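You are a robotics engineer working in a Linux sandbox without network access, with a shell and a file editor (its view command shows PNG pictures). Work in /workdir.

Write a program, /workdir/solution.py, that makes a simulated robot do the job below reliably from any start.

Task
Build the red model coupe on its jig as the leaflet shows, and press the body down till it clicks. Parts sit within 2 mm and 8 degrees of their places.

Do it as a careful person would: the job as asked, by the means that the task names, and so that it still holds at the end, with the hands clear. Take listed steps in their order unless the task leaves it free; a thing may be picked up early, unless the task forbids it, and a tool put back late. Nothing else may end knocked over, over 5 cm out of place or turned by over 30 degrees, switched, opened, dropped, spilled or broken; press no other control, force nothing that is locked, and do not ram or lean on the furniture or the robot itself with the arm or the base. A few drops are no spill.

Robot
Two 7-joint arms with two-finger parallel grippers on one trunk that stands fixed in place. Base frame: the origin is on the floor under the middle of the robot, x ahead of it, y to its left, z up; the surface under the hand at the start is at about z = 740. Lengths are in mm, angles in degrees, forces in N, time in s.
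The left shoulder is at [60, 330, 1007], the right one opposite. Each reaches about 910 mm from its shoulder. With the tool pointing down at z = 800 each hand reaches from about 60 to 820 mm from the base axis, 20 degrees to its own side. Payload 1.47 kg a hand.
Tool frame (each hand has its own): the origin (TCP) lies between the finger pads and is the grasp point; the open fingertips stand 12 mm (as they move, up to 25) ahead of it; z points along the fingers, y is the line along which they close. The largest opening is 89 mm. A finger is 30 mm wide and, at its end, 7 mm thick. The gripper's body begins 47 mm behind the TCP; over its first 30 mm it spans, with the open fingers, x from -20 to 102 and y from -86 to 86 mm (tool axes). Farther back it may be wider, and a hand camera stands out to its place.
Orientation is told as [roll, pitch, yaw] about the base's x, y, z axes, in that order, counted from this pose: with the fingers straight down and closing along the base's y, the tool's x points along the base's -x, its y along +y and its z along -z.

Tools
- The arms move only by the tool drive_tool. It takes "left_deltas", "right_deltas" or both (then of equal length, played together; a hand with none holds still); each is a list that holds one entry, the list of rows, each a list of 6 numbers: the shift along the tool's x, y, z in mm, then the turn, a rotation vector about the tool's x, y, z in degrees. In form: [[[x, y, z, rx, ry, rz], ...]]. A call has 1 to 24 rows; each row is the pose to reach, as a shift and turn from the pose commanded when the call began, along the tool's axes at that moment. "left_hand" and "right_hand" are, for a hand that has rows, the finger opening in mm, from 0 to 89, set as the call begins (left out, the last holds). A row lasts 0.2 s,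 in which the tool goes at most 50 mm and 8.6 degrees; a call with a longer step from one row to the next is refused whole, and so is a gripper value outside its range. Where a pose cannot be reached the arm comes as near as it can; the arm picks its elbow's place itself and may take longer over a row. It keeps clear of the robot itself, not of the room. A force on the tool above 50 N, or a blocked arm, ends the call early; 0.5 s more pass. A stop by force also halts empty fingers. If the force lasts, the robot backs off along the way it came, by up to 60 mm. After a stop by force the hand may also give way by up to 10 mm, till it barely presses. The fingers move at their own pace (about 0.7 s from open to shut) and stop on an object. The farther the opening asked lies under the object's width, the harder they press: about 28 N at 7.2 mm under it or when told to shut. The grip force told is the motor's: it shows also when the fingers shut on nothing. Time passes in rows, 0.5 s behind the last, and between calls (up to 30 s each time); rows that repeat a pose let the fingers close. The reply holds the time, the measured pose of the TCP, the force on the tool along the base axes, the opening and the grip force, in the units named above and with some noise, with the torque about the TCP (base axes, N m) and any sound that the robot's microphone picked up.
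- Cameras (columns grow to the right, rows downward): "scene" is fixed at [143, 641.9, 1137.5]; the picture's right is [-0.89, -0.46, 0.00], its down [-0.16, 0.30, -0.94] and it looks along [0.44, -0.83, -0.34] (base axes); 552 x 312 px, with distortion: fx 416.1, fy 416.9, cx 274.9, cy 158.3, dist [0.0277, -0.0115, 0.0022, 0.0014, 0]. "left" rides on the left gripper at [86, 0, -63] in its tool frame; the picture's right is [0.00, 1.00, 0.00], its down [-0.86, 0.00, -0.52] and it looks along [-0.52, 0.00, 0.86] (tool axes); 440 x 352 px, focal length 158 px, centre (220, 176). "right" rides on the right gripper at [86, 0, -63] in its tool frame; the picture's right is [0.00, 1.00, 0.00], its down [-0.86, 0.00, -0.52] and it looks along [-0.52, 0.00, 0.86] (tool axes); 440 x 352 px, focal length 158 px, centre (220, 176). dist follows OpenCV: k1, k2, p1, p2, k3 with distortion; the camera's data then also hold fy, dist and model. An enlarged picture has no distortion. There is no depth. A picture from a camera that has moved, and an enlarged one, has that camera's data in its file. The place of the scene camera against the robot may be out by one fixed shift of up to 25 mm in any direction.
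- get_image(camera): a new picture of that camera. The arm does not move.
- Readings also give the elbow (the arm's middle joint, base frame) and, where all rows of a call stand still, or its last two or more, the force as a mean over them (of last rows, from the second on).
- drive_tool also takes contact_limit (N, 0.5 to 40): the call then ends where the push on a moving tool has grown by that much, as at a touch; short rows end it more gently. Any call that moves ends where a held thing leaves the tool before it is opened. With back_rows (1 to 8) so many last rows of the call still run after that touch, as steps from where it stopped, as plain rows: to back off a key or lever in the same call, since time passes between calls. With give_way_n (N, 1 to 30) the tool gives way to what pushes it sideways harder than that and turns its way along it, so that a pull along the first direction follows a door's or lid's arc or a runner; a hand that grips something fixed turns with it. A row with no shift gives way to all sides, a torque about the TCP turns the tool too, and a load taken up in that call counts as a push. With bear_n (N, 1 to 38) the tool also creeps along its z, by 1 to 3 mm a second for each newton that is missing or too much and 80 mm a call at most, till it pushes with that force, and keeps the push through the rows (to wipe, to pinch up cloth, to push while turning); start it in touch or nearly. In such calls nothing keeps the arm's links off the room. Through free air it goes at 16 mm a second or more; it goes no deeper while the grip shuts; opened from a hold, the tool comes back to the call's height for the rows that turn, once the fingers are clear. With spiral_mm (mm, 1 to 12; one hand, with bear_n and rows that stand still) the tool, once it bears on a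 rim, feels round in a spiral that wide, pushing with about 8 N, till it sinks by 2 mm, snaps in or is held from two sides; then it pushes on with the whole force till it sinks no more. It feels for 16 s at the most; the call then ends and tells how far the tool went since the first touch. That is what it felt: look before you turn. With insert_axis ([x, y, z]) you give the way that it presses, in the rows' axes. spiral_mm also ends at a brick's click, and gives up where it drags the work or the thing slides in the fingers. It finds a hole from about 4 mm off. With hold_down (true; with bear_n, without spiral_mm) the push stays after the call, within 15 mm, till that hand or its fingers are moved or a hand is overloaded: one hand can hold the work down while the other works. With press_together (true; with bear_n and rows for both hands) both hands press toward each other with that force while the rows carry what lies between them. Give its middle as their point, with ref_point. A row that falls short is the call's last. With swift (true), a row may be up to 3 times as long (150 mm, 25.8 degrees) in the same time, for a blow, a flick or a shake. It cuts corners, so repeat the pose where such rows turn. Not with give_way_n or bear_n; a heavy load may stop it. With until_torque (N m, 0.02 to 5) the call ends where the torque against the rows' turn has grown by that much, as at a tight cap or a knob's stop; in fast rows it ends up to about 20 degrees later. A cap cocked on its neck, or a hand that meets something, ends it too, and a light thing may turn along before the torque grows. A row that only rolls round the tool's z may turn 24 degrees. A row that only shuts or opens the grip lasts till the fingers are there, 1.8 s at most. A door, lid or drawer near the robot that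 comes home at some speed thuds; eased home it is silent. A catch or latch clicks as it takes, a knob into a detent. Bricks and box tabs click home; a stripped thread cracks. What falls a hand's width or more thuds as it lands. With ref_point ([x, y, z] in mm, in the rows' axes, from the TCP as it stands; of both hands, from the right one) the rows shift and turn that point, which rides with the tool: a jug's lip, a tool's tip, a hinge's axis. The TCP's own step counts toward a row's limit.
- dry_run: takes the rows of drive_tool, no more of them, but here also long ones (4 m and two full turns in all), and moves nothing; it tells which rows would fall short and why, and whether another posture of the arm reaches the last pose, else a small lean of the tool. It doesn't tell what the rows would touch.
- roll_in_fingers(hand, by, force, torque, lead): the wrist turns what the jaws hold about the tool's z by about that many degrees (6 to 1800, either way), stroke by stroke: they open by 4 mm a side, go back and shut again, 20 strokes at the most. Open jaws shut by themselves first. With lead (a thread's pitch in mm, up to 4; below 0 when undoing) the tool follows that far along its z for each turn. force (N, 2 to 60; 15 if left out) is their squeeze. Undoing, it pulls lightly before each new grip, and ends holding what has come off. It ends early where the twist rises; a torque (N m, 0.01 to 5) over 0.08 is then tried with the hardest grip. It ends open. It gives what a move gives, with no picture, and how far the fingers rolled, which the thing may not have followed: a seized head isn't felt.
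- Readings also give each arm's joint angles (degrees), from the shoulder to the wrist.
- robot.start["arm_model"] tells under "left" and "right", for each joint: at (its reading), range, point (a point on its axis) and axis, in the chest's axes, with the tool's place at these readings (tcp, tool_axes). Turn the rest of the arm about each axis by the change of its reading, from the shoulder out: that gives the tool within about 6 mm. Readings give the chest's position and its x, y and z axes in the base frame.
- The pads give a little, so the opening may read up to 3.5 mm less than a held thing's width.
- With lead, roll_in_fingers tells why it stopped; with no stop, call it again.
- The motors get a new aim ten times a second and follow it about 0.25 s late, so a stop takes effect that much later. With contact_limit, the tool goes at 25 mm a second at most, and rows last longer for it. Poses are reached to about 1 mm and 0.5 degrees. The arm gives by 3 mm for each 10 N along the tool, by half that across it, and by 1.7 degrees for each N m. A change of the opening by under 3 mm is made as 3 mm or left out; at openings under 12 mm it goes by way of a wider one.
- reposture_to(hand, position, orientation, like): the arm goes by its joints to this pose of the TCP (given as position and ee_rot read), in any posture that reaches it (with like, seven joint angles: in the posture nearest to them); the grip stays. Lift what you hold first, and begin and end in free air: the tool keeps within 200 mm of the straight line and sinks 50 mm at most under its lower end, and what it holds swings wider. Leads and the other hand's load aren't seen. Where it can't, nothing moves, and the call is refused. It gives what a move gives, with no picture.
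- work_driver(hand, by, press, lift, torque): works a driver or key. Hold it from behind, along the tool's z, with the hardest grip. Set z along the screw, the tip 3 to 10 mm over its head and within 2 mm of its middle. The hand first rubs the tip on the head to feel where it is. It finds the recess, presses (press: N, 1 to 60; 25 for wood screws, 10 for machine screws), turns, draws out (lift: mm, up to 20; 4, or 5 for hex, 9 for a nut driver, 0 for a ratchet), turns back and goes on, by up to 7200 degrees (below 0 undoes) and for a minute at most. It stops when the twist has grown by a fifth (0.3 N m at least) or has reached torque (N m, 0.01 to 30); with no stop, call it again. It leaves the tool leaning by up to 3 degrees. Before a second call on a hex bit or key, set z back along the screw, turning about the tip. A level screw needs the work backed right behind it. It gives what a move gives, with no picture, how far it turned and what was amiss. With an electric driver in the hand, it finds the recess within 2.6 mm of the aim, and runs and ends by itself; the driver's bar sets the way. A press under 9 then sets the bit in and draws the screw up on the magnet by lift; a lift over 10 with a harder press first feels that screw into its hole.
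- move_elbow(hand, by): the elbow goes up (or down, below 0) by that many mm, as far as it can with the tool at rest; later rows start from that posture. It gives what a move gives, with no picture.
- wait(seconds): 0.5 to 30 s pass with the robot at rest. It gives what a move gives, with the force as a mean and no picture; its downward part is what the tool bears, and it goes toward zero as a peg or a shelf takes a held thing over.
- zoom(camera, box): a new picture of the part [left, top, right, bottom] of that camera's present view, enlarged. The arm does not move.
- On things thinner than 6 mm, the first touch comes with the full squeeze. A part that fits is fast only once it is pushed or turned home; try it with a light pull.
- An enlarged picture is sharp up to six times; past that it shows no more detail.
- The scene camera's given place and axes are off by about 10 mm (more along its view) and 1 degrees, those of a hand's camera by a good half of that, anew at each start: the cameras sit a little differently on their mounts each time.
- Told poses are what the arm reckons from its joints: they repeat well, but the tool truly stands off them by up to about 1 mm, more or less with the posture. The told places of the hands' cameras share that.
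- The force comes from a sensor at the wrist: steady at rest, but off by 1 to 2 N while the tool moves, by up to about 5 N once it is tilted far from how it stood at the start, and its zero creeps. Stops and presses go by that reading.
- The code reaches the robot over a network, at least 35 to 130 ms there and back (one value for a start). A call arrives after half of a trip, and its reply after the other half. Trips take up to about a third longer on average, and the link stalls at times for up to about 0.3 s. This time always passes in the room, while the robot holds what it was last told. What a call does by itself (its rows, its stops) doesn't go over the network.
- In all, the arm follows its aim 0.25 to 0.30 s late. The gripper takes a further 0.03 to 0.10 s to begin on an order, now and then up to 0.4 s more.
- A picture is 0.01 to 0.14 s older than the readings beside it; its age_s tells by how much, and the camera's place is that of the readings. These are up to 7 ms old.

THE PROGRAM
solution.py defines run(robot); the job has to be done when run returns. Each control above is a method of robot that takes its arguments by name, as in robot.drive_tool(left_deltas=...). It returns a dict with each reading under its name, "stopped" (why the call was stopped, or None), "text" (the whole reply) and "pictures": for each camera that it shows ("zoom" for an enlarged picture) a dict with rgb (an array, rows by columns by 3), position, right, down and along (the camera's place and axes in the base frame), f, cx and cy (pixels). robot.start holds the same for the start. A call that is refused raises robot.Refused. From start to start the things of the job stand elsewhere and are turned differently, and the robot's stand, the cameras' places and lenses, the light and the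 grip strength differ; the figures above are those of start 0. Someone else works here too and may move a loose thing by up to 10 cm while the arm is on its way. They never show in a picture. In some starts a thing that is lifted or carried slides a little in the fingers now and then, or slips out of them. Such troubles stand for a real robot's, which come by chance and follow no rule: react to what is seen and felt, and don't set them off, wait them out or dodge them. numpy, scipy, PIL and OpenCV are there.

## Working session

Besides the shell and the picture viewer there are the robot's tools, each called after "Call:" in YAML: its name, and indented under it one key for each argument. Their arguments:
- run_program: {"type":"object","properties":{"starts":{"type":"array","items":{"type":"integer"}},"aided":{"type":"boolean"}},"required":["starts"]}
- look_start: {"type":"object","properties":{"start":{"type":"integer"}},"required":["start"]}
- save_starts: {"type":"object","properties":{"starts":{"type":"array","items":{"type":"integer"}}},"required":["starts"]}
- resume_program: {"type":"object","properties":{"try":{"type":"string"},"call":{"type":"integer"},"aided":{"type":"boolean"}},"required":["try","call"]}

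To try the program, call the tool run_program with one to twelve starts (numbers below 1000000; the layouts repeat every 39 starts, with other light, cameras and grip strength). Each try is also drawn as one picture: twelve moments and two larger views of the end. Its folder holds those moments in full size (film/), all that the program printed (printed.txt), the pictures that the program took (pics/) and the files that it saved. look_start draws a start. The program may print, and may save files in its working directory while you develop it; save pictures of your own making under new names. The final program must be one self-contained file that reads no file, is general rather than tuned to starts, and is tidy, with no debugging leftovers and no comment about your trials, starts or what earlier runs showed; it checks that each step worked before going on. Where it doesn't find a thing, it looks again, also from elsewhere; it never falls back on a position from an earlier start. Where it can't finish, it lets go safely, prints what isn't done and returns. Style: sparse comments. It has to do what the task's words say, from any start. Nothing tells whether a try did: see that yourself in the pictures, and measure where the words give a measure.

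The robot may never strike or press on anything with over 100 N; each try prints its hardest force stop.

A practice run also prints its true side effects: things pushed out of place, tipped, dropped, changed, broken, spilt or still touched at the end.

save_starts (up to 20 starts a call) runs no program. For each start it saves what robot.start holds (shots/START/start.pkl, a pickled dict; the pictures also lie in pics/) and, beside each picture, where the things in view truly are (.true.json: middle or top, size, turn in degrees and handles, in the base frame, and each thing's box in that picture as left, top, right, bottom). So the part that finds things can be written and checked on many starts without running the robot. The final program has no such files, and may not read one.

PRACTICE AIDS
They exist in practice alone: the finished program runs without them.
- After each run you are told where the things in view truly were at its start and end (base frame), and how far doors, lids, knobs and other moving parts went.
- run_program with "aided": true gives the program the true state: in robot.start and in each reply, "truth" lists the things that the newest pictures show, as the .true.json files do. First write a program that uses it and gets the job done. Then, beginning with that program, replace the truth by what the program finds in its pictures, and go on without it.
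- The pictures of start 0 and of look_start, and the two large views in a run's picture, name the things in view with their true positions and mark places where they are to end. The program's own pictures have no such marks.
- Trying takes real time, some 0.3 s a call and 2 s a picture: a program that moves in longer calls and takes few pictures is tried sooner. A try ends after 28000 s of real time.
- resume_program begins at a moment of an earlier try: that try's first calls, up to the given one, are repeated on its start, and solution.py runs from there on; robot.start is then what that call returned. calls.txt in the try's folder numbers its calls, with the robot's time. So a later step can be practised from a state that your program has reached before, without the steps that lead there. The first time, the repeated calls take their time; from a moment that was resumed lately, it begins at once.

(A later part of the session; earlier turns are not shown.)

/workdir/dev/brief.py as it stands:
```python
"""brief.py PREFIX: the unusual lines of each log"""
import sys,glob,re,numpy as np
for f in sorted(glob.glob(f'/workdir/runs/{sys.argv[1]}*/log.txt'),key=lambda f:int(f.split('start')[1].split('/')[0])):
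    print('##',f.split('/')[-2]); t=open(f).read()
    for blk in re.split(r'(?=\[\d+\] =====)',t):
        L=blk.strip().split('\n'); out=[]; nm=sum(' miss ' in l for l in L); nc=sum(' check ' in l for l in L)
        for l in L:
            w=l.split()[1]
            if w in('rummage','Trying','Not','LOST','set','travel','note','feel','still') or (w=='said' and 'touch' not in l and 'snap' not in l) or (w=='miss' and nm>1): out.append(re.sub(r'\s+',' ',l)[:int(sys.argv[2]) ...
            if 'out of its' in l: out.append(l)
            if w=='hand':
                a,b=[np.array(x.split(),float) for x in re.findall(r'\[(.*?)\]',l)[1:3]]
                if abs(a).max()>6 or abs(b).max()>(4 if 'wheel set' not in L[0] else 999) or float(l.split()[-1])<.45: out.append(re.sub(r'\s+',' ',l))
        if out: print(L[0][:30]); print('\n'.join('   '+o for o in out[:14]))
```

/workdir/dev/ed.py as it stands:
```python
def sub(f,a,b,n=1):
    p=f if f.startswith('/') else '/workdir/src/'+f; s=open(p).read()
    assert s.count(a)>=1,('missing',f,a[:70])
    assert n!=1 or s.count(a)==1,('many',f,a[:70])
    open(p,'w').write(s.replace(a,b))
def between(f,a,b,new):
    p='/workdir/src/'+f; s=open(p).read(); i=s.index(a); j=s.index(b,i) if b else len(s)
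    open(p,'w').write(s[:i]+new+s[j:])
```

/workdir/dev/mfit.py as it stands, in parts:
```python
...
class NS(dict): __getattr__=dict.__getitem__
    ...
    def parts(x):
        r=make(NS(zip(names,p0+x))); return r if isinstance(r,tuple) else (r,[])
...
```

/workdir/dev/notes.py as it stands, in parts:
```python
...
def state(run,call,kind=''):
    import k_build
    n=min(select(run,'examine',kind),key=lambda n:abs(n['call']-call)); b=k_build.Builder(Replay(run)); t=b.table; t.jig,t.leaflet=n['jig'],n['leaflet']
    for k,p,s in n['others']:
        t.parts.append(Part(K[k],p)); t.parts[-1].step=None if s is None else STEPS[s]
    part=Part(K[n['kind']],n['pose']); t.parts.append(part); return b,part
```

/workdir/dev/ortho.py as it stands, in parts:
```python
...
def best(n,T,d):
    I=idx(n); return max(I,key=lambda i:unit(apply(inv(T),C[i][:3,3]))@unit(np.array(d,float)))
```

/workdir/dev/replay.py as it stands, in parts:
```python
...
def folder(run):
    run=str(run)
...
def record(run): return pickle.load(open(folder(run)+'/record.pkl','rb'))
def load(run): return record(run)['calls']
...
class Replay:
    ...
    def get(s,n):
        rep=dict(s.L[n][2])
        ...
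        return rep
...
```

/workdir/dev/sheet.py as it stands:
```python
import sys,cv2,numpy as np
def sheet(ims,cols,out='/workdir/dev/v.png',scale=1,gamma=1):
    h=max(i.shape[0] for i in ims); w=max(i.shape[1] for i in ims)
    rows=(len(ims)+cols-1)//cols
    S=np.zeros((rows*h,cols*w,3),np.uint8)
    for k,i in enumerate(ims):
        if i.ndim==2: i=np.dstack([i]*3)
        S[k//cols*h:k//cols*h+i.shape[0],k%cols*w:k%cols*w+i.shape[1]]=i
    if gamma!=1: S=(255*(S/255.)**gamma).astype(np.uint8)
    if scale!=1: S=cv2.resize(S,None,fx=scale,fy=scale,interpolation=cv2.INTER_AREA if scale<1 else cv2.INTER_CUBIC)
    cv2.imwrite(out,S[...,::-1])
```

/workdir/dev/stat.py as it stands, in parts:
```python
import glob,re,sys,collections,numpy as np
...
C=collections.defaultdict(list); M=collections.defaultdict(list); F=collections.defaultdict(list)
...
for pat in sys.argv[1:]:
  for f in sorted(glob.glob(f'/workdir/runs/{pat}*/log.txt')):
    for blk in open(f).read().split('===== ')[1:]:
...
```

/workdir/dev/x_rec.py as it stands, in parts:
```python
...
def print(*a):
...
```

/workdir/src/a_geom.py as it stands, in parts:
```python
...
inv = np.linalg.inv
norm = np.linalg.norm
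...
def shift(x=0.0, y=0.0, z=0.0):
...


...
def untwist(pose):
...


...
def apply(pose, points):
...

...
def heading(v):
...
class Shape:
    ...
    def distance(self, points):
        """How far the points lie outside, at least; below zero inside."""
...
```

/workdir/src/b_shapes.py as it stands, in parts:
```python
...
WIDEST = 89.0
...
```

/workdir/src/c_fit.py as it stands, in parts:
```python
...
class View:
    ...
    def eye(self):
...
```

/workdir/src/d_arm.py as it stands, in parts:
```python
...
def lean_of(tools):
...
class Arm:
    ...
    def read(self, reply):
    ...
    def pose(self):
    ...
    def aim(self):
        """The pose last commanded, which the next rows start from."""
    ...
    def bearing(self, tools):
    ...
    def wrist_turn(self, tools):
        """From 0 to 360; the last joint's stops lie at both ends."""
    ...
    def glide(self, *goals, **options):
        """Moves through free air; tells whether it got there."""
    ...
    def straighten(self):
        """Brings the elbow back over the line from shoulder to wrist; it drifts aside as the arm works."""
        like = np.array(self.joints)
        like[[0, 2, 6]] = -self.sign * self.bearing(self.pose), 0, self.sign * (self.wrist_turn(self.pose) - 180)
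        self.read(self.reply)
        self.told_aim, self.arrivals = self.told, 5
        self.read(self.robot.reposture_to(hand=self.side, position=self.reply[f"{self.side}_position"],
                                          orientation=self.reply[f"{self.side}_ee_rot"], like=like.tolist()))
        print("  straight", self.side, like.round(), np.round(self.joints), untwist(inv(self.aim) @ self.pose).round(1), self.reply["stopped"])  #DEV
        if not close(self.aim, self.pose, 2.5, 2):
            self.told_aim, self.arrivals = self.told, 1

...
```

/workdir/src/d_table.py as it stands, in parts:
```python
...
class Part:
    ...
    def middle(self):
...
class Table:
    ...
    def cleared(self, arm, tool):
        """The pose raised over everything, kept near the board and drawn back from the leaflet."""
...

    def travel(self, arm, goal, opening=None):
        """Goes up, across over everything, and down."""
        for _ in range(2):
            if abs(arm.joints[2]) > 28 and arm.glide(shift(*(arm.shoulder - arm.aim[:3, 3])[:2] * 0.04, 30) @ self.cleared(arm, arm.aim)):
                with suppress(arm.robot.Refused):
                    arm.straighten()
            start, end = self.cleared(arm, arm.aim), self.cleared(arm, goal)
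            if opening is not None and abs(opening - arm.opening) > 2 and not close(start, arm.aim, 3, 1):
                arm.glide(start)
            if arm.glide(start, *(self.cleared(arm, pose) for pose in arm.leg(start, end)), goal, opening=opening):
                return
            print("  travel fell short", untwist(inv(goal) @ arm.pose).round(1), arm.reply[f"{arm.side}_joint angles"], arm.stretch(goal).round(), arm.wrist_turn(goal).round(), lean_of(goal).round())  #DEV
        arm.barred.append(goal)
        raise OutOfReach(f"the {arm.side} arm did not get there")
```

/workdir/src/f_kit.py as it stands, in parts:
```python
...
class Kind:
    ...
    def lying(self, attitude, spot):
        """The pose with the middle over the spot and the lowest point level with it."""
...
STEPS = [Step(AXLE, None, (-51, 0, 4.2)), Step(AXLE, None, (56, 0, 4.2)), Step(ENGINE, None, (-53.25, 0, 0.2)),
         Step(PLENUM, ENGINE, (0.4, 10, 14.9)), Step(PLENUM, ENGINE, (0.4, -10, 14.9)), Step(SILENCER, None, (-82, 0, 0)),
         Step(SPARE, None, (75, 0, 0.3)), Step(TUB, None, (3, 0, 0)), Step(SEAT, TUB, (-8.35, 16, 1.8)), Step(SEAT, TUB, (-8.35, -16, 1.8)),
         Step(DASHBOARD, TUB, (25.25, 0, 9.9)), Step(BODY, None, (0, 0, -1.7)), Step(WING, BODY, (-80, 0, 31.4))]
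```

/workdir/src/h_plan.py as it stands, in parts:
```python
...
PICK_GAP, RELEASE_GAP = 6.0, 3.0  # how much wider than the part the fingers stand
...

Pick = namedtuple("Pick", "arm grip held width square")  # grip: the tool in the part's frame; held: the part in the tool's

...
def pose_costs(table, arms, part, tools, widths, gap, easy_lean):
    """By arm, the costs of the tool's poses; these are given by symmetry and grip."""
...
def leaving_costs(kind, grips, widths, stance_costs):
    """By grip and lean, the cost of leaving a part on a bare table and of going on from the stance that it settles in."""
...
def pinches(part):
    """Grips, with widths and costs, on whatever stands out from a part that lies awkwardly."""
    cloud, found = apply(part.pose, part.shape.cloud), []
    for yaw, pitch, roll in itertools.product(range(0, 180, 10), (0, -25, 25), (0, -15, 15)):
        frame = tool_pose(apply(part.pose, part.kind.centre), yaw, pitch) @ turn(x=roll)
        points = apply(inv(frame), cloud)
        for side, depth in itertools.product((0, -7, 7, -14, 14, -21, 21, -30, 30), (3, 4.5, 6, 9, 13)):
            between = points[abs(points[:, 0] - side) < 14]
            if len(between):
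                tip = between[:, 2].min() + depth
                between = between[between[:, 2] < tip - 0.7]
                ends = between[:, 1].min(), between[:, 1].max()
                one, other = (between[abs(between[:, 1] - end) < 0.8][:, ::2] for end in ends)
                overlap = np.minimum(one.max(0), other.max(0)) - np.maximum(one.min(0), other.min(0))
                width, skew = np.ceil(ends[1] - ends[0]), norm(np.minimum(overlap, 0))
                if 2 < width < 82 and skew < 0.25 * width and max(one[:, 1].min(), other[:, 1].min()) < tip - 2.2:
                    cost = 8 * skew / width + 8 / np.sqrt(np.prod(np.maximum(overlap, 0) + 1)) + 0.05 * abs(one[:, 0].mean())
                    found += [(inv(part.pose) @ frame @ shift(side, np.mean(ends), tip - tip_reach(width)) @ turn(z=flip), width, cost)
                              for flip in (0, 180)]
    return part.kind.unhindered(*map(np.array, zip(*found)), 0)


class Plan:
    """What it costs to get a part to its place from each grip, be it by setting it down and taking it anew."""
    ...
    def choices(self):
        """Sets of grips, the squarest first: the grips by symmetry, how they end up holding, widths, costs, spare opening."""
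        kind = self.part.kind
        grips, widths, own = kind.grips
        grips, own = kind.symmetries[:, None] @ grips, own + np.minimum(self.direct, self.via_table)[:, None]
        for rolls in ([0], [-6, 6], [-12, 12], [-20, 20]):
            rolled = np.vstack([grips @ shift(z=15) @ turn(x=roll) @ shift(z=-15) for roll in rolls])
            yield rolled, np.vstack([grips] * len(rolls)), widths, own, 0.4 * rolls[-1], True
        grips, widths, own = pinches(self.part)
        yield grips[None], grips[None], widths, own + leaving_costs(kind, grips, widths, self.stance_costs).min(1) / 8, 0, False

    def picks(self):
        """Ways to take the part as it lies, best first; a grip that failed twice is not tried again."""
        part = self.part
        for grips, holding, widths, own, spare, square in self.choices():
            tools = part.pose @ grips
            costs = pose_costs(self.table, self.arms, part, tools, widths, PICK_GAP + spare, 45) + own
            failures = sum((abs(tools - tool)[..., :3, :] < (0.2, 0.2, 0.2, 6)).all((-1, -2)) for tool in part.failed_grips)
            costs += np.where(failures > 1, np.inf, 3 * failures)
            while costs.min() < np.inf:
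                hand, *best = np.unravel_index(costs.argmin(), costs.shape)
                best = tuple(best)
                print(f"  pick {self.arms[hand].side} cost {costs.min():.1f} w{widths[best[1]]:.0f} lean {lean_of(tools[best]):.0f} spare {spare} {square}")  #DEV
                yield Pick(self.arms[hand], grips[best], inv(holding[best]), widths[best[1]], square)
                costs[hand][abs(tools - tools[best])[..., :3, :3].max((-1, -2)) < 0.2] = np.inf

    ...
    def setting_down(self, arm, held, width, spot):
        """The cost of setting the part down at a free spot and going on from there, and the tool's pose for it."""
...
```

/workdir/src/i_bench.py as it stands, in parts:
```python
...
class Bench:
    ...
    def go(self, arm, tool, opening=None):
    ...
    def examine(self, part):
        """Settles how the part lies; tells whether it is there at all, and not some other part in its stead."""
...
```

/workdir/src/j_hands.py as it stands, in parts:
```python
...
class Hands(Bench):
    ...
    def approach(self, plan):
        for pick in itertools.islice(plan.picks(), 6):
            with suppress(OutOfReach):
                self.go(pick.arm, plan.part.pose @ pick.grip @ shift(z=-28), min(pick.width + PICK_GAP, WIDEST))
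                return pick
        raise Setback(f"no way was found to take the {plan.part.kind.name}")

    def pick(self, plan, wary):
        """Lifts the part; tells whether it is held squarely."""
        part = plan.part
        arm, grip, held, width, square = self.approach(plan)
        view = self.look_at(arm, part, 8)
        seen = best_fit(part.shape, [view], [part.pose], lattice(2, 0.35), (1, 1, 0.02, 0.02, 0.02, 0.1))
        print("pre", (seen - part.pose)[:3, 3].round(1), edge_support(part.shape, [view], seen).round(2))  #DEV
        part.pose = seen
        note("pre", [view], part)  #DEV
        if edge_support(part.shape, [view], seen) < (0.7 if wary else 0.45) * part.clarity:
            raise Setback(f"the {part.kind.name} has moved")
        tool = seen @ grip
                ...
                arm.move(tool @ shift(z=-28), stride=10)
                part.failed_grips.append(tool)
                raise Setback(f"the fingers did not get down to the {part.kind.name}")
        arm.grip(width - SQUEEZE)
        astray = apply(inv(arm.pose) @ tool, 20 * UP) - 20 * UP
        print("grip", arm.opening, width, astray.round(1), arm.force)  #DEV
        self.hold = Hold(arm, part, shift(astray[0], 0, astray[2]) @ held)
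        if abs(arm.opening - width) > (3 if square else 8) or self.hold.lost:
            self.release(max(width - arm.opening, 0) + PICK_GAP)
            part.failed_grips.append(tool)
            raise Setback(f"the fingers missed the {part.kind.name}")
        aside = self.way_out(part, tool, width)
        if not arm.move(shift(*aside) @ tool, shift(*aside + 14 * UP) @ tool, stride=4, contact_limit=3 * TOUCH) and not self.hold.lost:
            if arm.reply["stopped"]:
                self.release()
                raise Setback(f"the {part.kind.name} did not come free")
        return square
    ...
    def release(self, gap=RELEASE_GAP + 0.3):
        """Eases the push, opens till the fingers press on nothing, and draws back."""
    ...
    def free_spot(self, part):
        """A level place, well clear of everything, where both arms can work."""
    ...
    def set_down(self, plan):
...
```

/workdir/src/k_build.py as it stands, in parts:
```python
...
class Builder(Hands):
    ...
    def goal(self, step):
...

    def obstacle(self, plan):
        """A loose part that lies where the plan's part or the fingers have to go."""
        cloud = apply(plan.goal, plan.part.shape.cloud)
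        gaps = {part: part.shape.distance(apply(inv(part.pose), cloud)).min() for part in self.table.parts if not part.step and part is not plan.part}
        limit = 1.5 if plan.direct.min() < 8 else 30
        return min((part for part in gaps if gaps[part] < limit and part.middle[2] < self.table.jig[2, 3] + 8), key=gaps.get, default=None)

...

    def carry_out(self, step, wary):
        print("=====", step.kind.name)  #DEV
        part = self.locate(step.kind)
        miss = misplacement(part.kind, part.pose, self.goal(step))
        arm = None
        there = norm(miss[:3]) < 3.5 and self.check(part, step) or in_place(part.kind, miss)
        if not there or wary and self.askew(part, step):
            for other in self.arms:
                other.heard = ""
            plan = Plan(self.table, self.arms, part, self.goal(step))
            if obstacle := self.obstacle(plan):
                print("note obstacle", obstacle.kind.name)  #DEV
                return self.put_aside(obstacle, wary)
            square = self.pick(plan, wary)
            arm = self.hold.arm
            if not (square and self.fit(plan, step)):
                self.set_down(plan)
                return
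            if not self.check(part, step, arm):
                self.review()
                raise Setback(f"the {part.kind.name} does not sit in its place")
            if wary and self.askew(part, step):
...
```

View /workdir/dev/v.png

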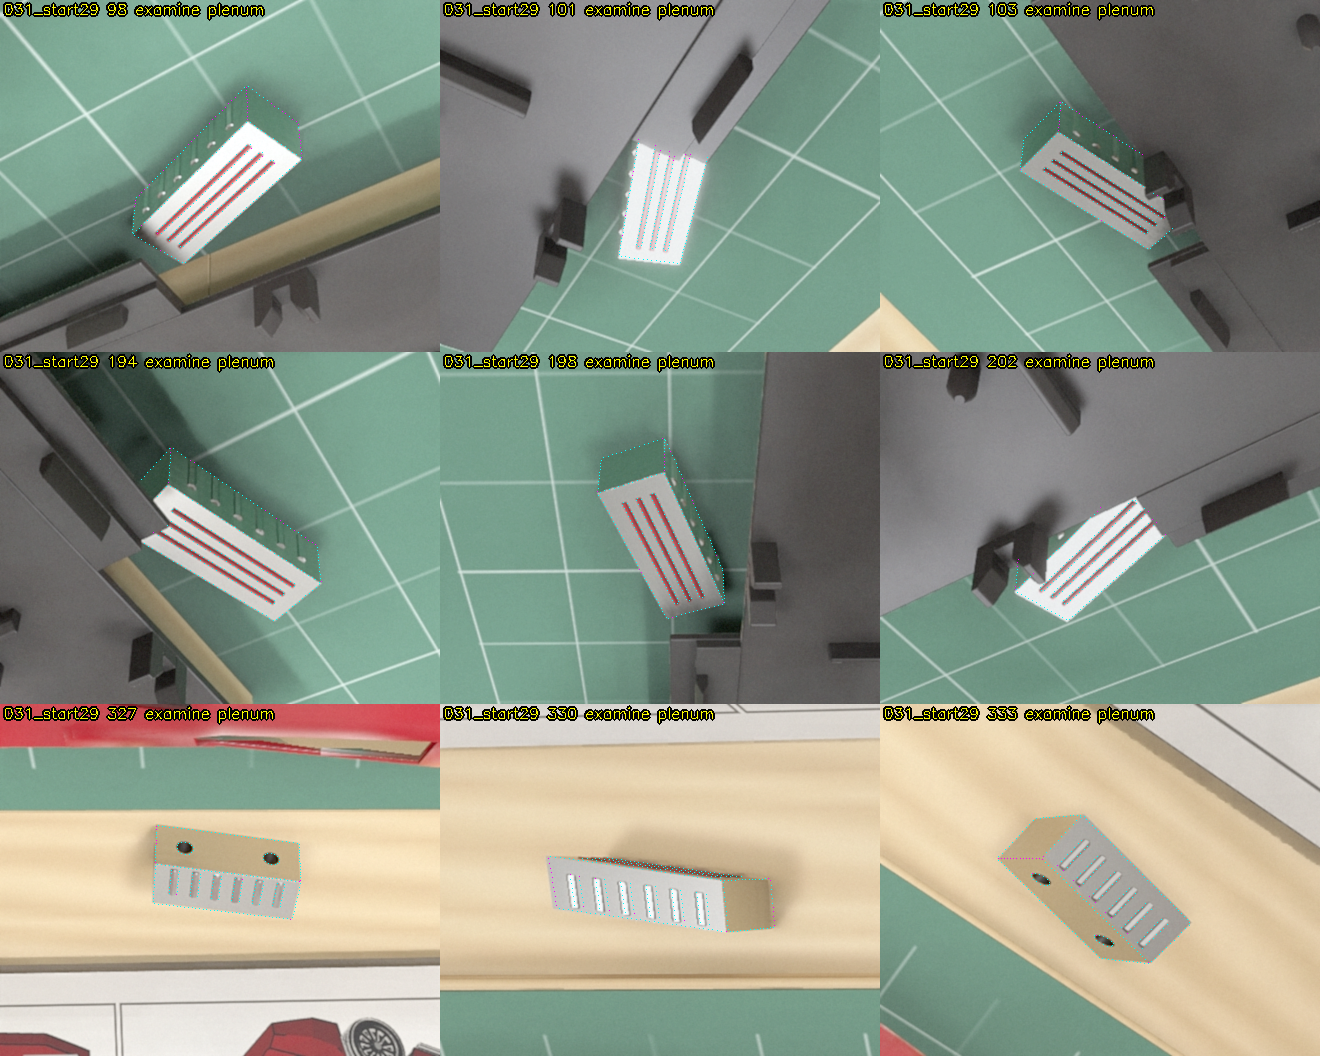

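```bash
cd /workdir/dev && cat > t40.py <<'E'
from notes import *
import time
for call in 103,333:
    b,part=state('031_start29',call,'plenum'); t=b.table; plan=Plan(t,b.arms,part,b.goal(STEPS[3]) if call>300 else part.kind.lying(np.eye(4),b.free_spot(part)))
    print(call,apply(inv(t.jig),part.middle).round(),round(heading((inv(t.jig)@part.pose)[:3,0])),[(o.kind.name,apply(inv(t.jig),o.middle).round()) for o in t.parts if norm(o.middle-part.middle)<130])
    for grips,holding,widths,own,spare,square in plan.choices():
        tools=part.pose@grips
        out=[]
        for gap in (6+spare,4+spare,3):
            c=pose_costs(t,b.arms,part,tools,widths,gap,45); out.append((gap,int((c<np.inf).sum()),int((c+own<np.inf).sum()),round((c+own).min(),1)))
        print(' ',spare,square,tools.shape,out)
E
time python3 t40.py
```

```text
103 [-46. -40. -13.] 20 [('seat', array([ 51., -98.,  -2.])), ('wheel set', array([ -29., -111.,   -9.])), ('plenum', array([-46., -40., -13.]))]
  0.0 True (2, 10224, 4, 4) [(6.0, 0, 0, inf), (4.0, 0, 0, inf), (3, 0, 0, inf)]
  2.4000000000000004 True (4, 10224, 4, 4) [(8.4, 0, 0, inf), (6.4, 0, 0, inf), (3, 0, 0, inf)]
  4.800000000000001 True (4, 10224, 4, 4) [(10.8, 0, 0, inf), (8.8, 0, 0, inf), (3, 0, 0, inf)]
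  8.0 True (4, 10224, 4, 4) [(14.0, 0, 0, inf), (12.0, 0, 0, inf), (3, 0, 0, inf)]
  0 False (1, 2644, 4, 4) [(6, 0, 0, inf), (4, 14, 14, 4.9), (3, 14, 14, 4.8)]
333 [ 10. 195. -23.] 172 [('body', array([  1., 112.,   3.])), ('plenum', array([ 10., 195., -23.]))]
  0.0 True (2, 10224, 4, 4) [(6.0, 0, 0, inf), (4.0, 0, 0, inf), (3, 0, 0, inf)]
  2.4000000000000004 True (4, 10224, 4, 4) [(8.4, 0, 0, inf), (6.4, 0, 0, inf), (3, 0, 0, inf)]
  4.800000000000001 True (4, 10224, 4, 4) [(10.8, 0, 0, inf), (8.8, 0, 0, inf), (3, 0, 0, inf)]
  8.0 True (4, 10224, 4, 4) [(14.0, 0, 0, inf), (12.0, 0, 0, inf), (3, 0, 0, inf)]
  0 False (1, 2378, 4, 4) [(6, 0, 0, inf), (4, 0, 0, inf), (3, 0, 0, inf)]
real	0m8.036s
user	0m12.387s
sys	0m0.125s
```

```bash
cd /workdir/dev && cat > e.py <<'E'
from ed import *
sub('h_plan.py','''"arm grip held width square")''','''"arm grip held width opening square")''')
sub('h_plan.py','''(0, -25, 25), (0, -15, 15)):''','''(0, -25, 25, -45, 45), (0, -15, 15, -28, 28)):''')
sub('h_plan.py','''widths, costs, spare opening."""''','''widths, costs, the fingers' gap."""''')
sub('h_plan.py','''widths, own, 0.4 * rolls[-1], True''','''widths, own, PICK_GAP + 0.4 * rolls[-1], True''')
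sub('h_plan.py','''        yield grips[None], grips[None], widths, own + leaving_costs(kind, grips, widths, self.stance_costs).min(1) / 8, 0, False
''','''        own = own + leaving_costs(kind, grips, widths, self.stance_costs).min(1) / 8
        for gap in (PICK_GAP, 0.6 * PICK_GAP):
            yield grips[None], grips[None], widths, own, gap, False
''')
sub('h_plan.py','''own, spare, square in self.choices()''','''own, gap, square in self.choices()''')
sub('h_plan.py','''widths, PICK_GAP + spare, 45)''','''widths, gap, 45)''')
sub('h_plan.py','''spare {spare} {square}''','''gap {gap} {square}''')
sub('h_plan.py','''                best = tuple(best)
''','''                best, width = tuple(best), widths[best[1]]
''')
sub('h_plan.py','''inv(holding[best]), widths[best[1]], square)''','''inv(holding[best]), width, min(width + gap, WIDEST), square)''')
sub('j_hands.py','''shift(z=-28), min(pick.width + PICK_GAP, WIDEST))''','''shift(z=-28), pick.opening)''')
sub('j_hands.py','''arm, grip, held, width, square = self.approach(plan)''','''arm, grip, held, width, opening, square = self.approach(plan)''')
sub('j_hands.py','''self.release(max(width - arm.opening, 0) + PICK_GAP)''','''self.release(opening - min(arm.opening, width))''')
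between('k_build.py','    def obstacle(self, plan):','    def carry_out','''    def obstacle(self, plan, hindered):
        """A loose part, none of those hindered themselves, that lies where the plan's part or the fingers have to go."""
        pose, limit = (plan.goal, 1.5 if plan.direct.min() < 8 else 30) if any(plan.picks()) else (plan.part.pose, 65)
        cloud = apply(pose, plan.part.shape.cloud)
        gaps = {part: part.shape.distance(apply(inv(part.pose), cloud)).min() for part in self.table.parts
                if not part.step and part not in hindered and part.middle[2] < self.table.jig[2, 3] + 8}
        return min((part for part in gaps if gaps[part] < limit), key=gaps.get, default=None)

    def put_aside(self, part, hindered, wary):
        print("note obstacle", part.kind.name)  #DEV
        if not self.examine(part):
            self.table.parts.remove(part)
            return
        plan = Plan(self.table, self.arms, part, part.kind.lying(np.eye(4), self.free_spot(part)))
        if obstacle := self.obstacle(plan, hindered + [part]):
            self.put_aside(obstacle, hindered + [part], wary)
        else:
            self.pick(plan, wary)
            self.set_down(plan)

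''')
sub('k_build.py','''            if obstacle := self.obstacle(plan):
                print("note obstacle", obstacle.kind.name)  #DEV
                return self.put_aside(obstacle, wary)
''','''            if obstacle := self.obstacle(plan, [part]):
                self.put_aside(obstacle, [part], wary)
                return
''')
E
python3 e.py; cat > t37.py <<'E'
from notes import *
import time
for call in 333,103,202:
    b,part=state('031_start29',call,'plenum'); t=b.table; plan=Plan(t,b.arms,part,b.goal(STEPS[3]) if call>300 else part.kind.lying(np.eye(4),b.free_spot(part)))
    t0=time.process_time(); o=b.obstacle(plan,[part]); print(call,o and o.kind.name,round(time.process_time()-t0))
    if o:
        s=b.free_spot(o); plan=Plan(t,b.arms,o,o.kind.lying(np.eye(4),s)); print(s,b.obstacle(plan,[part,o])); p=next(plan.picks()); c,T=plan.setting_down(p.arm,p.held,p.width,s); print(c,lean_of(T),(T@p.held).round(2))
E
python3 t37.py; grep -n "spare" brief.py stat.py; ./lg 031_start26 96 175 170; python3 - <<'E'
from replay import *
L=load('031_start26')
for i in range(104,172):
    if L[i][0]!='zoom' and ('right_deltas' in L[i][1] or L[i][1].get('hand')=='right'): r=L[i][2]; print(i,L[i][0][:5],r['right_position'],r['right_ee_rot'],r['right_joint angles'])
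print(L[0][2]['arm_model']['right']['range'])
E
```

```text
333 body 2
  pick right cost 8.4 w80 lean 46 gap 8.4 True
[410.86481763 176.54398901 739.39935643] None
  pick right cost 8.4 w80 lean 46 gap 8.4 True
5.598043377313871 45.0 [[ -0.17   0.98   0.   406.97]
 [ -0.98  -0.17   0.   154.45]
 [  0.     0.     1.   739.4 ]
 [  0.     0.     0.     1.  ]]
  pick right cost 4.8 w13 lean 29 gap 3.5999999999999996 False
103 None 4
  pick right cost 7.0 w14 lean 0 gap 6.0 False
202 None 4
stat.py:12:            if k=='seat' and (len(m)>1 or abs(m[0][4])>4): print(f.split('/')[3][:3],f.split('start')[1][:3],[l for l in L if 'pick' in l][-1].split('spare')[0].strip(),[l for l in L if l.startswith('sight')][0],m[0][[0,1,2,4]],m[-1][:3],c[0][:3])
[96] examine wheel set [235 231 -11 -93] 0.68 [598.8 65.4 762.1] 5
[96] note obstacle plenum
[106] examine plenum [434 434 137 47 26] 0.79 [590.1 -35.8 754.3] 0
[106] pick right cost 13.1 w11 lean 60 spare 0.0 True
[110] pre [0.7 0.3 0. ] 0.78
[113] grip 11.2 11.1 [-0.1 -0.4 0.4] [-0.1 0.3 0.6]
[114] set down 7.1 [451. -4. 739.] 55.0
[116] straight right [ 30. 36. 0. 145. -11. -54. 3.] [ 40. 27. -9. 145. 2. -52. 4.] [ 0. -0.2 0.2 -0.2 -0.1 0. ] None
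[118] hand [ 0. -0.1 0. ] [ 0.6 0.4 -0.9] 0.85
[119] said ['stopped in row 16 (right hand): touch'] [0.3 0.3 1. ]
[122] ===== wheel set
[130] examine wheel set [222 221 60 -88] 0.67 [598.9 65.4 762.2] 3
[130] pick left cost 0.4 w77 lean 3 spare 0.0 True
[133] pre [-0.1 0.1 -0. ] 0.7
[136] grip 76.8 77.0 [0.1 0.4 0.7] [-0.1 0.5 0.4]
[139] sight [ 0. -0.2 -0.2] 191 0.55
[140] hand [-0. 0.1 -0.3] [-0.1 -1.2 -0.3] 0.65
[145] hand [-0. 0.1 0. ] [-0.1 -0.4 -0.1] 0.55
[145] miss 0.1 [ 0.2 0.4 -0.1 0.2 -0. 0.2] [-0.1 0.3 0.6]
[156] check wheel [ 0. 0.2 -0.2 0.1 -0. 0.1] 0.67 base [ 0.1 0.1 -0.2]
[156] ===== wheel set
[163] examine wheel set [ 213 209 23 -97 -106] 0.65 [543.4 193.9 757.6] 9
[163] pick right cost 0.6 w77 lean 13 spare 0.0 True
[166] straight right [ -22. -11. 0. 119. -173. -70. -56.] [-130. -58. 59. 125. -134. -93. 60.] [ 0.2 -0.2 0.2 0.3 -0. -0.1] None
[167] said ['right hand out of reach, approached as far as the arm can: row 19 (row 19: the arm is stretched; short by 33.0 mm and 2.0 degrees)'] [-0.3 0.3 0.5]
[167] travel fell short [-83.7 -7.8 -81.8 1.4 -1.5 7.1] [-123.3, -77.5, 99.3, 31.4, -101.2, -84.9, 131.0] 576.0 214.0 13.0
[169] straight right [ 44. -72. 0. 55. -104. -84. -31.] [ 40. 20. 5. 107. -3. 41. -28.] [ 0.6 -0.1 0.6 0.1 -0.1 0.2] None
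[171] pre [ 0.7 0.1 -0. ] 0.72
[174] grip 76.8 77.0 [-0.2 -0.2 0. ] [-0.1 0.1 0.6]
104 drive [600.2, -37.1, 832.8] [0.0, -19.9, -0.2] [8.2, 29.8, 24.1, 107.8, -40.9, 33.0, -119.6]
107 drive [550.4, -58.7, 835.3] [18.9, 54.6, -130.4] [70.5, 40.1, -47.2, 141.9, -15.3, -51.2, 22.9]
108 drive [545.9, -60.1, 790.0] [0.2, 60.1, -152.1] [64.7, 50.9, -38.8, 139.2, -7.1, -62.4, 33.2]
111 drive [555.5, -54.8, 784.0] [0.2, 60.2, -152.5] [64.0, 52.3, -38.0, 136.7, -6.3, -61.1, 33.6]
112 drive [567.8, -48.7, 776.4] [0.2, 60.2, -152.5] [62.6, 54.2, -37.1, 133.3, -6.2, -59.9, 33.9]
113 drive [567.8, -48.7, 776.5] [0.2, 60.2, -152.5] [62.6, 54.2, -37.1, 133.3, -6.2, -59.9, 33.9]
114 drive [563.2, -45.8, 791.0] [0.1, 60.2, -152.6] [64.6, 51.4, -38.6, 135.2, -6.7, -58.7, 33.9]
115 drive [543.6, -57.3, 858.1] [0.2, 60.1, -152.5] [70.3, 36.1, -45.2, 144.6, -11.1, -53.5, 30.0]
116 repos [543.7, -57.0, 858.0] [0.3, 60.0, -152.6] [39.8, 27.4, -9.2, 145.1, 2.2, -51.9, 4.4]
117 drive [446.0, -28.0, 781.5] [-0.2, 55.1, -100.0] [13.0, 42.2, -3.7, 129.3, -76.1, -55.0, 11.0]
119 drive [446.1, -28.2, 769.5] [-0.2, 55.1, -100.0] [12.8, 44.5, -3.4, 128.7, -74.8, -55.3, 9.0]
120 drive [446.1, -28.2, 769.5] [-0.2, 55.1, -100.0] [12.8, 44.5, -3.4, 128.7, -74.8, -55.3, 9.0]
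121 drive [446.1, -28.2, 769.5] [-0.2, 55.1, -100.0] [12.8, 44.5, -3.4, 128.7, -74.8, -55.3, 9.0]
122 drive [443.3, -45.8, 781.6] [-0.2, 55.1, -100.0] [11.3, 41.9, -4.7, 130.6, -77.8, -56.2, 10.0]
123 drive [330.5, -442.9, 978.2] [-0.2, 0.0, -146.1] [-64.6, -6.3, 38.5, 120.6, -175.5, -64.6, 117.9]
165 drive [319.1, -437.8, 1008.5] [-0.2, 0.0, -146.1] [-64.5, -10.6, 36.1, 119.2, -173.3, -69.7, 114.8]
166 repos [319.1, -437.5, 1008.3] [-0.5, 0.0, -146.0] [-130.0, -57.5, 59.1, 125.4, -133.8, -92.8, 60.5]
167 drive [503.3, 97.5, 859.9] [6.2, 9.6, -104.8] [-123.3, -77.5, 99.3, 31.4, -101.2, -84.9, 131.0]
168 drive [485.8, 80.6, 890.2] [6.3, 9.7, -104.8] [-111.2, -71.6, 97.4, 55.3, -103.8, -84.4, 119.2]
169 repos [485.9, 81.3, 889.7] [6.2, 9.6, -105.0] [39.8, 20.2, 4.7, 107.4, -3.1, 41.1, -28.3]
170 drive [535.9, 190.7, 796.6] [8.7, 10.0, -97.5] [44.2, 48.6, 5.2, 78.1, -8.1, 40.4, -29.0]
[[-175.0, 175.0], [-116.0, 118.0], [-175.0, 175.0], [-3.0, 181.0], [-175.0, 175.0], [-95.0, 178.0], [-175.0, 175.0]]
```

```bash
cd /workdir/dev && python3 - <<'E'
from replay import *
import os
for run in sorted(os.listdir('../runs')):
    if run[:3]>='020' and os.path.exists(f'../runs/{run}/record.pkl'):
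        L=load(run); out=[]
        for s in('left','right'):
            J=[(i,c[2][s+'_joint angles']) for i,c in enumerate(L) if s+'_joint angles' in c[2] and (s+'_deltas' in c[1] or c[1].get('hand')==s)]
            f=[(i,round(j[4]),round(j[5])) for i,j in J if abs(j[4])>85]
            neg=[(i,round(j[4]),round(j[5])) for i,j in J if j[5]<0]
            if f or neg: out.append((s,'flip',f[:2],len(f),'neg',neg[:1],len(neg)))
        if out: print(run,out)
E
```

```text
020_start7 [('right', 'flip', [(483, 108, 41), (486, 109, 41)], 6, 'neg', [], 0)]
021_start5 [('right', 'flip', [(56, 86, 36), (57, 108, 36)], 6, 'neg', [], 0)]
022_start11 [('left', 'flip', [(453, -90, 18)], 1, 'neg', [], 0), ('right', 'flip', [], 0, 'neg', [(193, 40, -2)], 5)]
022_start6 [('right', 'flip', [(365, -88, 9)], 1, 'neg', [], 0)]
023_start11 [('right', 'flip', [], 0, 'neg', [(271, -8, -4)], 5)]
023_start12 [('right', 'flip', [(330, -99, 9)], 1, 'neg', [], 0)]
024_start14 [('right', 'flip', [(357, 86, 15)], 1, 'neg', [], 0)]
024_start50 [('right', 'flip', [], 0, 'neg', [(189, 0, -5)], 5)]
025_start39 [('left', 'flip', [(208, 89, 17)], 1, 'neg', [], 0)]
025_start45 [('right', 'flip', [(328, -86, 9)], 1, 'neg', [], 0)]
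029_start134 [('left', 'flip', [], 0, 'neg', [(236, 9, -1)], 2), ('right', 'flip', [(365, -90, 7), (367, -94, 7)], 6, 'neg', [], 0)]
029_start173 [('left', 'flip', [], 0, 'neg', [(230, 3, -6)], 5), ('right', 'flip', [(359, -90, 8), (361, -94, 7)], 6, 'neg', [], 0)]
029_start41 [('left', 'flip', [(248, 97, 14)], 1, 'neg', [], 0)]
030_start20 [('right', 'flip', [(760, -88, 15)], 1, 'neg', [], 0)]
030_start22 [('right', 'flip', [(345, 93, 15), (346, 93, 15)], 2, 'neg', [], 0)]
030_start23 [('left', 'flip', [(343, -86, 25)], 1, 'neg', [], 0)]
030_start25 [('left', 'flip', [], 0, 'neg', [(215, 49, -8)], 5)]
031_start26 [('right', 'flip', [(123, -176, -65), (165, -173, -70)], 5, 'neg', [(107, -15, -51)], 18)]
031_start27 [('left', 'flip', [], 0, 'neg', [(202, 2, -13)], 5)]
031_start28 [('right', 'flip', [(238, 87, 52), (239, 86, 52)], 5, 'neg', [], 0)]
```

```bash
cd /workdir/dev && cat > e.py <<'E'
from ed import *
sub('d_arm.py','''        like = np.array(self.joints)
        like[[0, 2, 6]] = -self.sign * self.bearing(self.pose), 0, self.sign * (self.wrist_turn(self.pose) - 180)
''','''        bend = self.joints[5] * np.cos(np.radians(self.joints[4]))
        like = np.array([-self.sign * self.bearing(self.pose), 15, 0, self.joints[3], 0, bend, self.sign * (self.wrist_turn(self.pose) - 180)])
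''')
sub('d_table.py','''            if abs(arm.joints[2]) > 28 and arm.glide(shift(*(arm.shoulder - arm.aim[:3, 3])[:2] * 0.04, 30) @ self.cleared(arm, arm.aim)):
                with suppress(arm.robot.Refused):
                    arm.straighten()
''','''            self.untangle(arm)
''')
sub('d_table.py','''    def travel(self, arm''','''    def untangle(self, arm):
        """Straightens the arm in free air if it needs that; a wrist that has flipped over swings wide as it comes back."""
        inward, flipped = (arm.shoulder - arm.aim[:3, 3])[:2], abs(arm.joints[4]) > 120
        back, up = (max(1 - 480 / norm(inward), 0), 120) if flipped else (0.04, 30)
        if (flipped or abs(arm.joints[2]) > 28) and arm.glide(shift(*back * inward, up) @ self.cleared(arm, arm.aim)):
            with suppress(arm.robot.Refused):
                arm.straighten()

    def travel(self, arm''')
sub('/workdir/dev/stat.py',"split('spare')","replace('gap','spare').split('spare')")
E
python3 e.py; cat stat.py; cat > t41.py <<'E'
from notes import *
import os,re
for run in sorted(os.listdir('../runs')):
    if run[:3] in sys.argv[1:]:
        R=record(run); N=[n for n in R['notes'] if n['kind']=='seat']; L=R['calls']
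        log=open(folder(run)+'/log.txt').read().split('\n')
        first=True
        for i,n in enumerate(N):
            if n['what']=='pre': first=True
            if n['what']=='sight' and first and N[i+1]['what']=='hand' and N[i+2]['what']=='hand':
                first=False
                tub=[p for k,p,s in n['others'] if k=='tub'][0]; h,h2=N[i+1],N[i+2]
                T=inv(tub)@h['views'][0]['tool']; held=inv(h['pose'])@h['views'][0]['tool']
                P=inv(tub)@h2['pose']; c=[m for m in N[i:] if m['what']=='check'][0]; C=inv(tub)@c['pose']
                ev=[l.split('] ',1)[1].strip()[:26] for l in log if l and h['call']<int(l[1:l.index(']')])<=h2['call'] and 'feel' in l]
                print(run[-6:],n['call'],'camx',T[0,0].round(1),'w',round(h['views'][0]['opening']),'tcp',held[[0,2],3].round(0),'sight',(inv(tub)@n['seen'])[:3,3].round(1),'down',P[:3,3].round(1),untwist(P)[3:].round(0),'end',C[:3,3].round(1),ev)
E
python3 t41.py 029 030 031 | tr -s ' '
```

```text
import glob,re,sys,collections,numpy as np
np.set_printoptions(suppress=True,linewidth=200)
C=collections.defaultdict(list); M=collections.defaultdict(list); F=collections.defaultdict(list)
vec=lambda s:np.array(re.search(r'\[([^\]]*)\]',s)[1].split(),float)
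for pat in sys.argv[1:]:
  for f in sorted(glob.glob(f'/workdir/runs/{pat}*/log.txt')):
    for blk in open(f).read().split('===== ')[1:]:
        L=[l.split('] ',1)[-1] for l in blk.split('\n')]; k=L[0]
        m=[vec(l) for l in L if l.startswith('miss')]; c=[vec(l) for l in L if l.startswith('check')]
        if m and c:
            C[k].append(c[0]); M[k].append(m[-1]); F[k].append((len(m)>1,any('feel' in l for l in L)))
            if k=='seat' and (len(m)>1 or abs(m[0][4])>4): print(f.split('/')[3][:3],f.split('start')[1][:3],[l for l in L if 'pick' in l][-1].replace('gap','spare').split('spare')[0].strip(),[l for l in L if l.startswith('sight')][0],m[0][[0,1,2,4]],m[-1][:3],c[0][:3])
for k in C: print(k,len(C[k]),'check',np.mean(C[k],0).round(2),np.std(C[k],0).round(2),'miss',np.mean(M[k],0).round(1),'retry/feel',np.sum(F[k],0))
art134 489 camx 1.0 w 13 tcp [-14. 50.] sight [0. 0.1 0.1] down [-7.8 15.8 2.2] [-0. 0. 0.] end [-8.3 16.2 1.4] []
art134 526 camx 1.0 w 13 tcp [-14. 49.] sight [-0.1 0.1 -0.1] down [ -7.2 -16.1 2.1] [-0. -2. 0.] end [ -8.3 -15.8 1.7] []
art173 475 camx 1.0 w 13 tcp [-14. 50.] sight [ 0.7 0.1 -0.4] down [-8.1 15.6 1.8] [-0. -1. 0.] end [-8.9 16. 1.5] []
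art173 510 camx 1.0 w 13 tcp [-14. 50.] sight [-0.6 0.2 -0.2] down [ -5.8 -16.6 3.2] [-1. -7. 0.] end [ -7.9 -15.8 1.6] []
tart41 545 camx 1.0 w 13 tcp [-15. 49.] sight [0.4 0.2 0.1] down [-8. 15.7 2. ] [-0. -1. -0.] end [-8.5 16. 1.7] []
tart41 578 camx 1.0 w 13 tcp [-14. 50.] sight [-0.2 -0.2 -0. ] down [ -5.9 -16.4 3. ] [ 0. -7. 0.] end [ -8.6 -15.5 1.7] []
tart42 491 camx 1.0 w 13 tcp [-12. 50.] sight [ 0.5 -0. -0. ] down [-7. 16.6 2.4] [ 0. -2. -0.] end [-7.6 16.3 1.8] ['feel sank 1.5 [-0.2 -0.5] ']
tart42 529 camx 1.0 w 13 tcp [-14. 49.] sight [0.1 0.4 0. ] down [ -7.1 -15.7 2.3] [-0. -3. 1.] end [ -8.3 -15.8 1.4] []
tart43 415 camx 1.0 w 13 tcp [-15. 49.] sight [-0.3 -0.1 0.3] down [-7.9 15.6 2.1] [ 0. -1. 0.] end [-8.1 16.3 1.8] ['feel sank 2.8 [-0.2 -0.5] ']
tart43 450 camx 1.0 w 13 tcp [-16. 50.] sight [-0.2 0. 0.1] down [ -7.4 -16.4 2.2] [ 0. -2. 0.] end [ -7.9 -16.1 1.7] []
tart92 526 camx 1.0 w 13 tcp [-15. 49.] sight [ 0.3 -0.2 0.3] down [-7.9 15.9 2. ] [ 0. -2. 0.] end [-8.4 16.3 1.9] []
tart92 560 camx 1.0 w 13 tcp [ 1. 46.] sight [-0.3 -0. 0.3] down [ -8.9 -15.7 1.3] [0. 3. 0.] end [ -8.1 -16. 1.5] []
tart20 540 camx 1.0 w 13 tcp [-13. 50.] sight [-0. 0. 0.2] down [-7.5 15.6 2. ] [-0. -2. -0.] end [-8.4 16.1 1.8] []
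tart20 580 camx 1.0 w 13 tcp [-14. 50.] sight [-0.3 -0.5 -0.3] down [ -7.8 -16. 2. ] [-0. -2. 0.] end [ -8.3 -15.8 1.3] []
tart21 494 camx 1.0 w 13 tcp [-14. 49.] sight [-0.1 -0.5 0.2] down [-5. 16. 3.5] [ 0. -7. 0.] end [-8.8 17.1 1.4] []
tart21 576 camx 1.0 w 13 tcp [-14. 50.] sight [-1. 1.1 -0.2] down [ -4.6 -14.7 3.9] [ 0. -6. 0.] end [ -7.6 -16.9 1.5] ['feel sank 2.1 [ 0.8 -0. ] ']
tart22 596 camx 1.0 w 13 tcp [-15. 49.] sight [-0.2 0.5 0.1] down [-7.9 16.2 2.3] [-0. -0. 0.] end [-8.2 16. 1.6] []
tart22 628 camx 1.0 w 13 tcp [-15. 49.] sight [0.1 0.7 0.7] down [ -7.5 -15.9 2.1] [ 0. -0. 0.] end [ -8. -16.3 2.2] []
tart23 425 camx 1.0 w 13 tcp [-14. 50.] sight [0. 0. 0.1] down [-7.9 15.4 2.1] [-0. -1. 0.] end [-7.6 15.7 1.7] []
tart23 457 camx -1.0 w 13 tcp [-8. 49.] sight [ 0.1 0. -0.1] down [ -8.2 -14.9 2.1] [-1. -0. 0.] end [ -8.4 -14.7 1.8] ['feel sank 2.0 [-0.2 -0.5] ']
tart24 391 camx 1.0 w 13 tcp [-14. 50.] sight [ 0.2 0.2 -0.6] down [-8.7 16.3 2.2] [ 0. 2. -0.] end [-8.6 16.4 0.9] []
tart24 432 camx 1.0 w 13 tcp [-14. 50.] sight [0.1 0.4 0.3] down [ -5.2 -16.2 3.9] [-0. -8. 1.] end [ -7.8 -15.7 1.9] []
tart25 443 camx 1.0 w 14 tcp [-13. 50.] sight [ 1.1 -0.2 -0.8] down [-8.5 16.5 2. ] [ 0. -0. -0.] end [-8.6 16.3 1.1] []
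tart25 480 camx 1.0 w 13 tcp [-5. 49.] sight [-0. 0.9 0.6] down [ -8.6 -15.7 2.1] [-0. 2. 0.] end [ -8.2 -15.8 1.4] ['feel sank 2.0 [ 0.8 -0. ] ']
tart26 465 camx 1.0 w 13 tcp [-14. 50.] sight [-0.1 0.5 0.4] down [-8.4 15.5 1.8] [-0. -1. 0.] end [-8.8 15.9 1.6] []
tart26 500 camx 1.0 w 13 tcp [-14. 50.] sight [-0.3 0.1 0.2] down [ -7.4 -15.9 2.3] [ 0. -3. -0.] end [ -7.8 -16.1 1.6] []
tart27 439 camx 1.0 w 13 tcp [-15. 49.] sight [0.1 0.2 0.6] down [-8.4 15.6 2. ] [-0. -0. 0.] end [-7.9 16.5 2.1] []
tart27 559 camx 1.0 w 13 tcp [-13. 50.] sight [-0.5 -0.2 0.4] down [ -8. -16.1 1.9] [ 0. -1. -0.] end [ -7.8 -15.8 1.7] []
tart28 443 camx 1.0 w 13 tcp [-14. 50.] sight [-0.7 0.1 0.4] down [-5. 15.5 4.1] [-1. -9. 0.] end [-7.1 16.9 1.6] []
tart28 555 camx -1.0 w 13 tcp [-15. 50.] sight [ 0.9 0.7 -0.1] down [ -8.1 -16.4 2.4] [-0. -0. -0.] end [ -8.1 -16.3 1.7] []
tart30 433 camx 1.0 w 13 tcp [-15. 50.] sight [-0.5 0.1 0.3] down [-8.1 15.5 1.8] [-0. -1. 0.] end [-8.6 16.5 1.6] []
tart30 468 camx 1.0 w 13 tcp [-15. 50.] sight [-0.5 0. -0. ] down [ -5.7 -15.1 3.3] [ 1. -8. -0.] end [ -7.3 -16.5 1.8] ['feel sank 1.8 [-0.2 -0.5] ']
tart31 477 camx 1.0 w 13 tcp [-14. 49.] sight [-0.5 0.2 0.4] down [-8. 15.8 2. ] [-0. -2. 0.] end [-8.8 16. 1.9] []
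tart31 517 camx 1.0 w 13 tcp [-14. 50.] sight [-0.3 0.2 0.3] down [ -7.6 -16.4 2.3] [-0. -2. 0.] end [ -8.5 -16. 2.3] []
```

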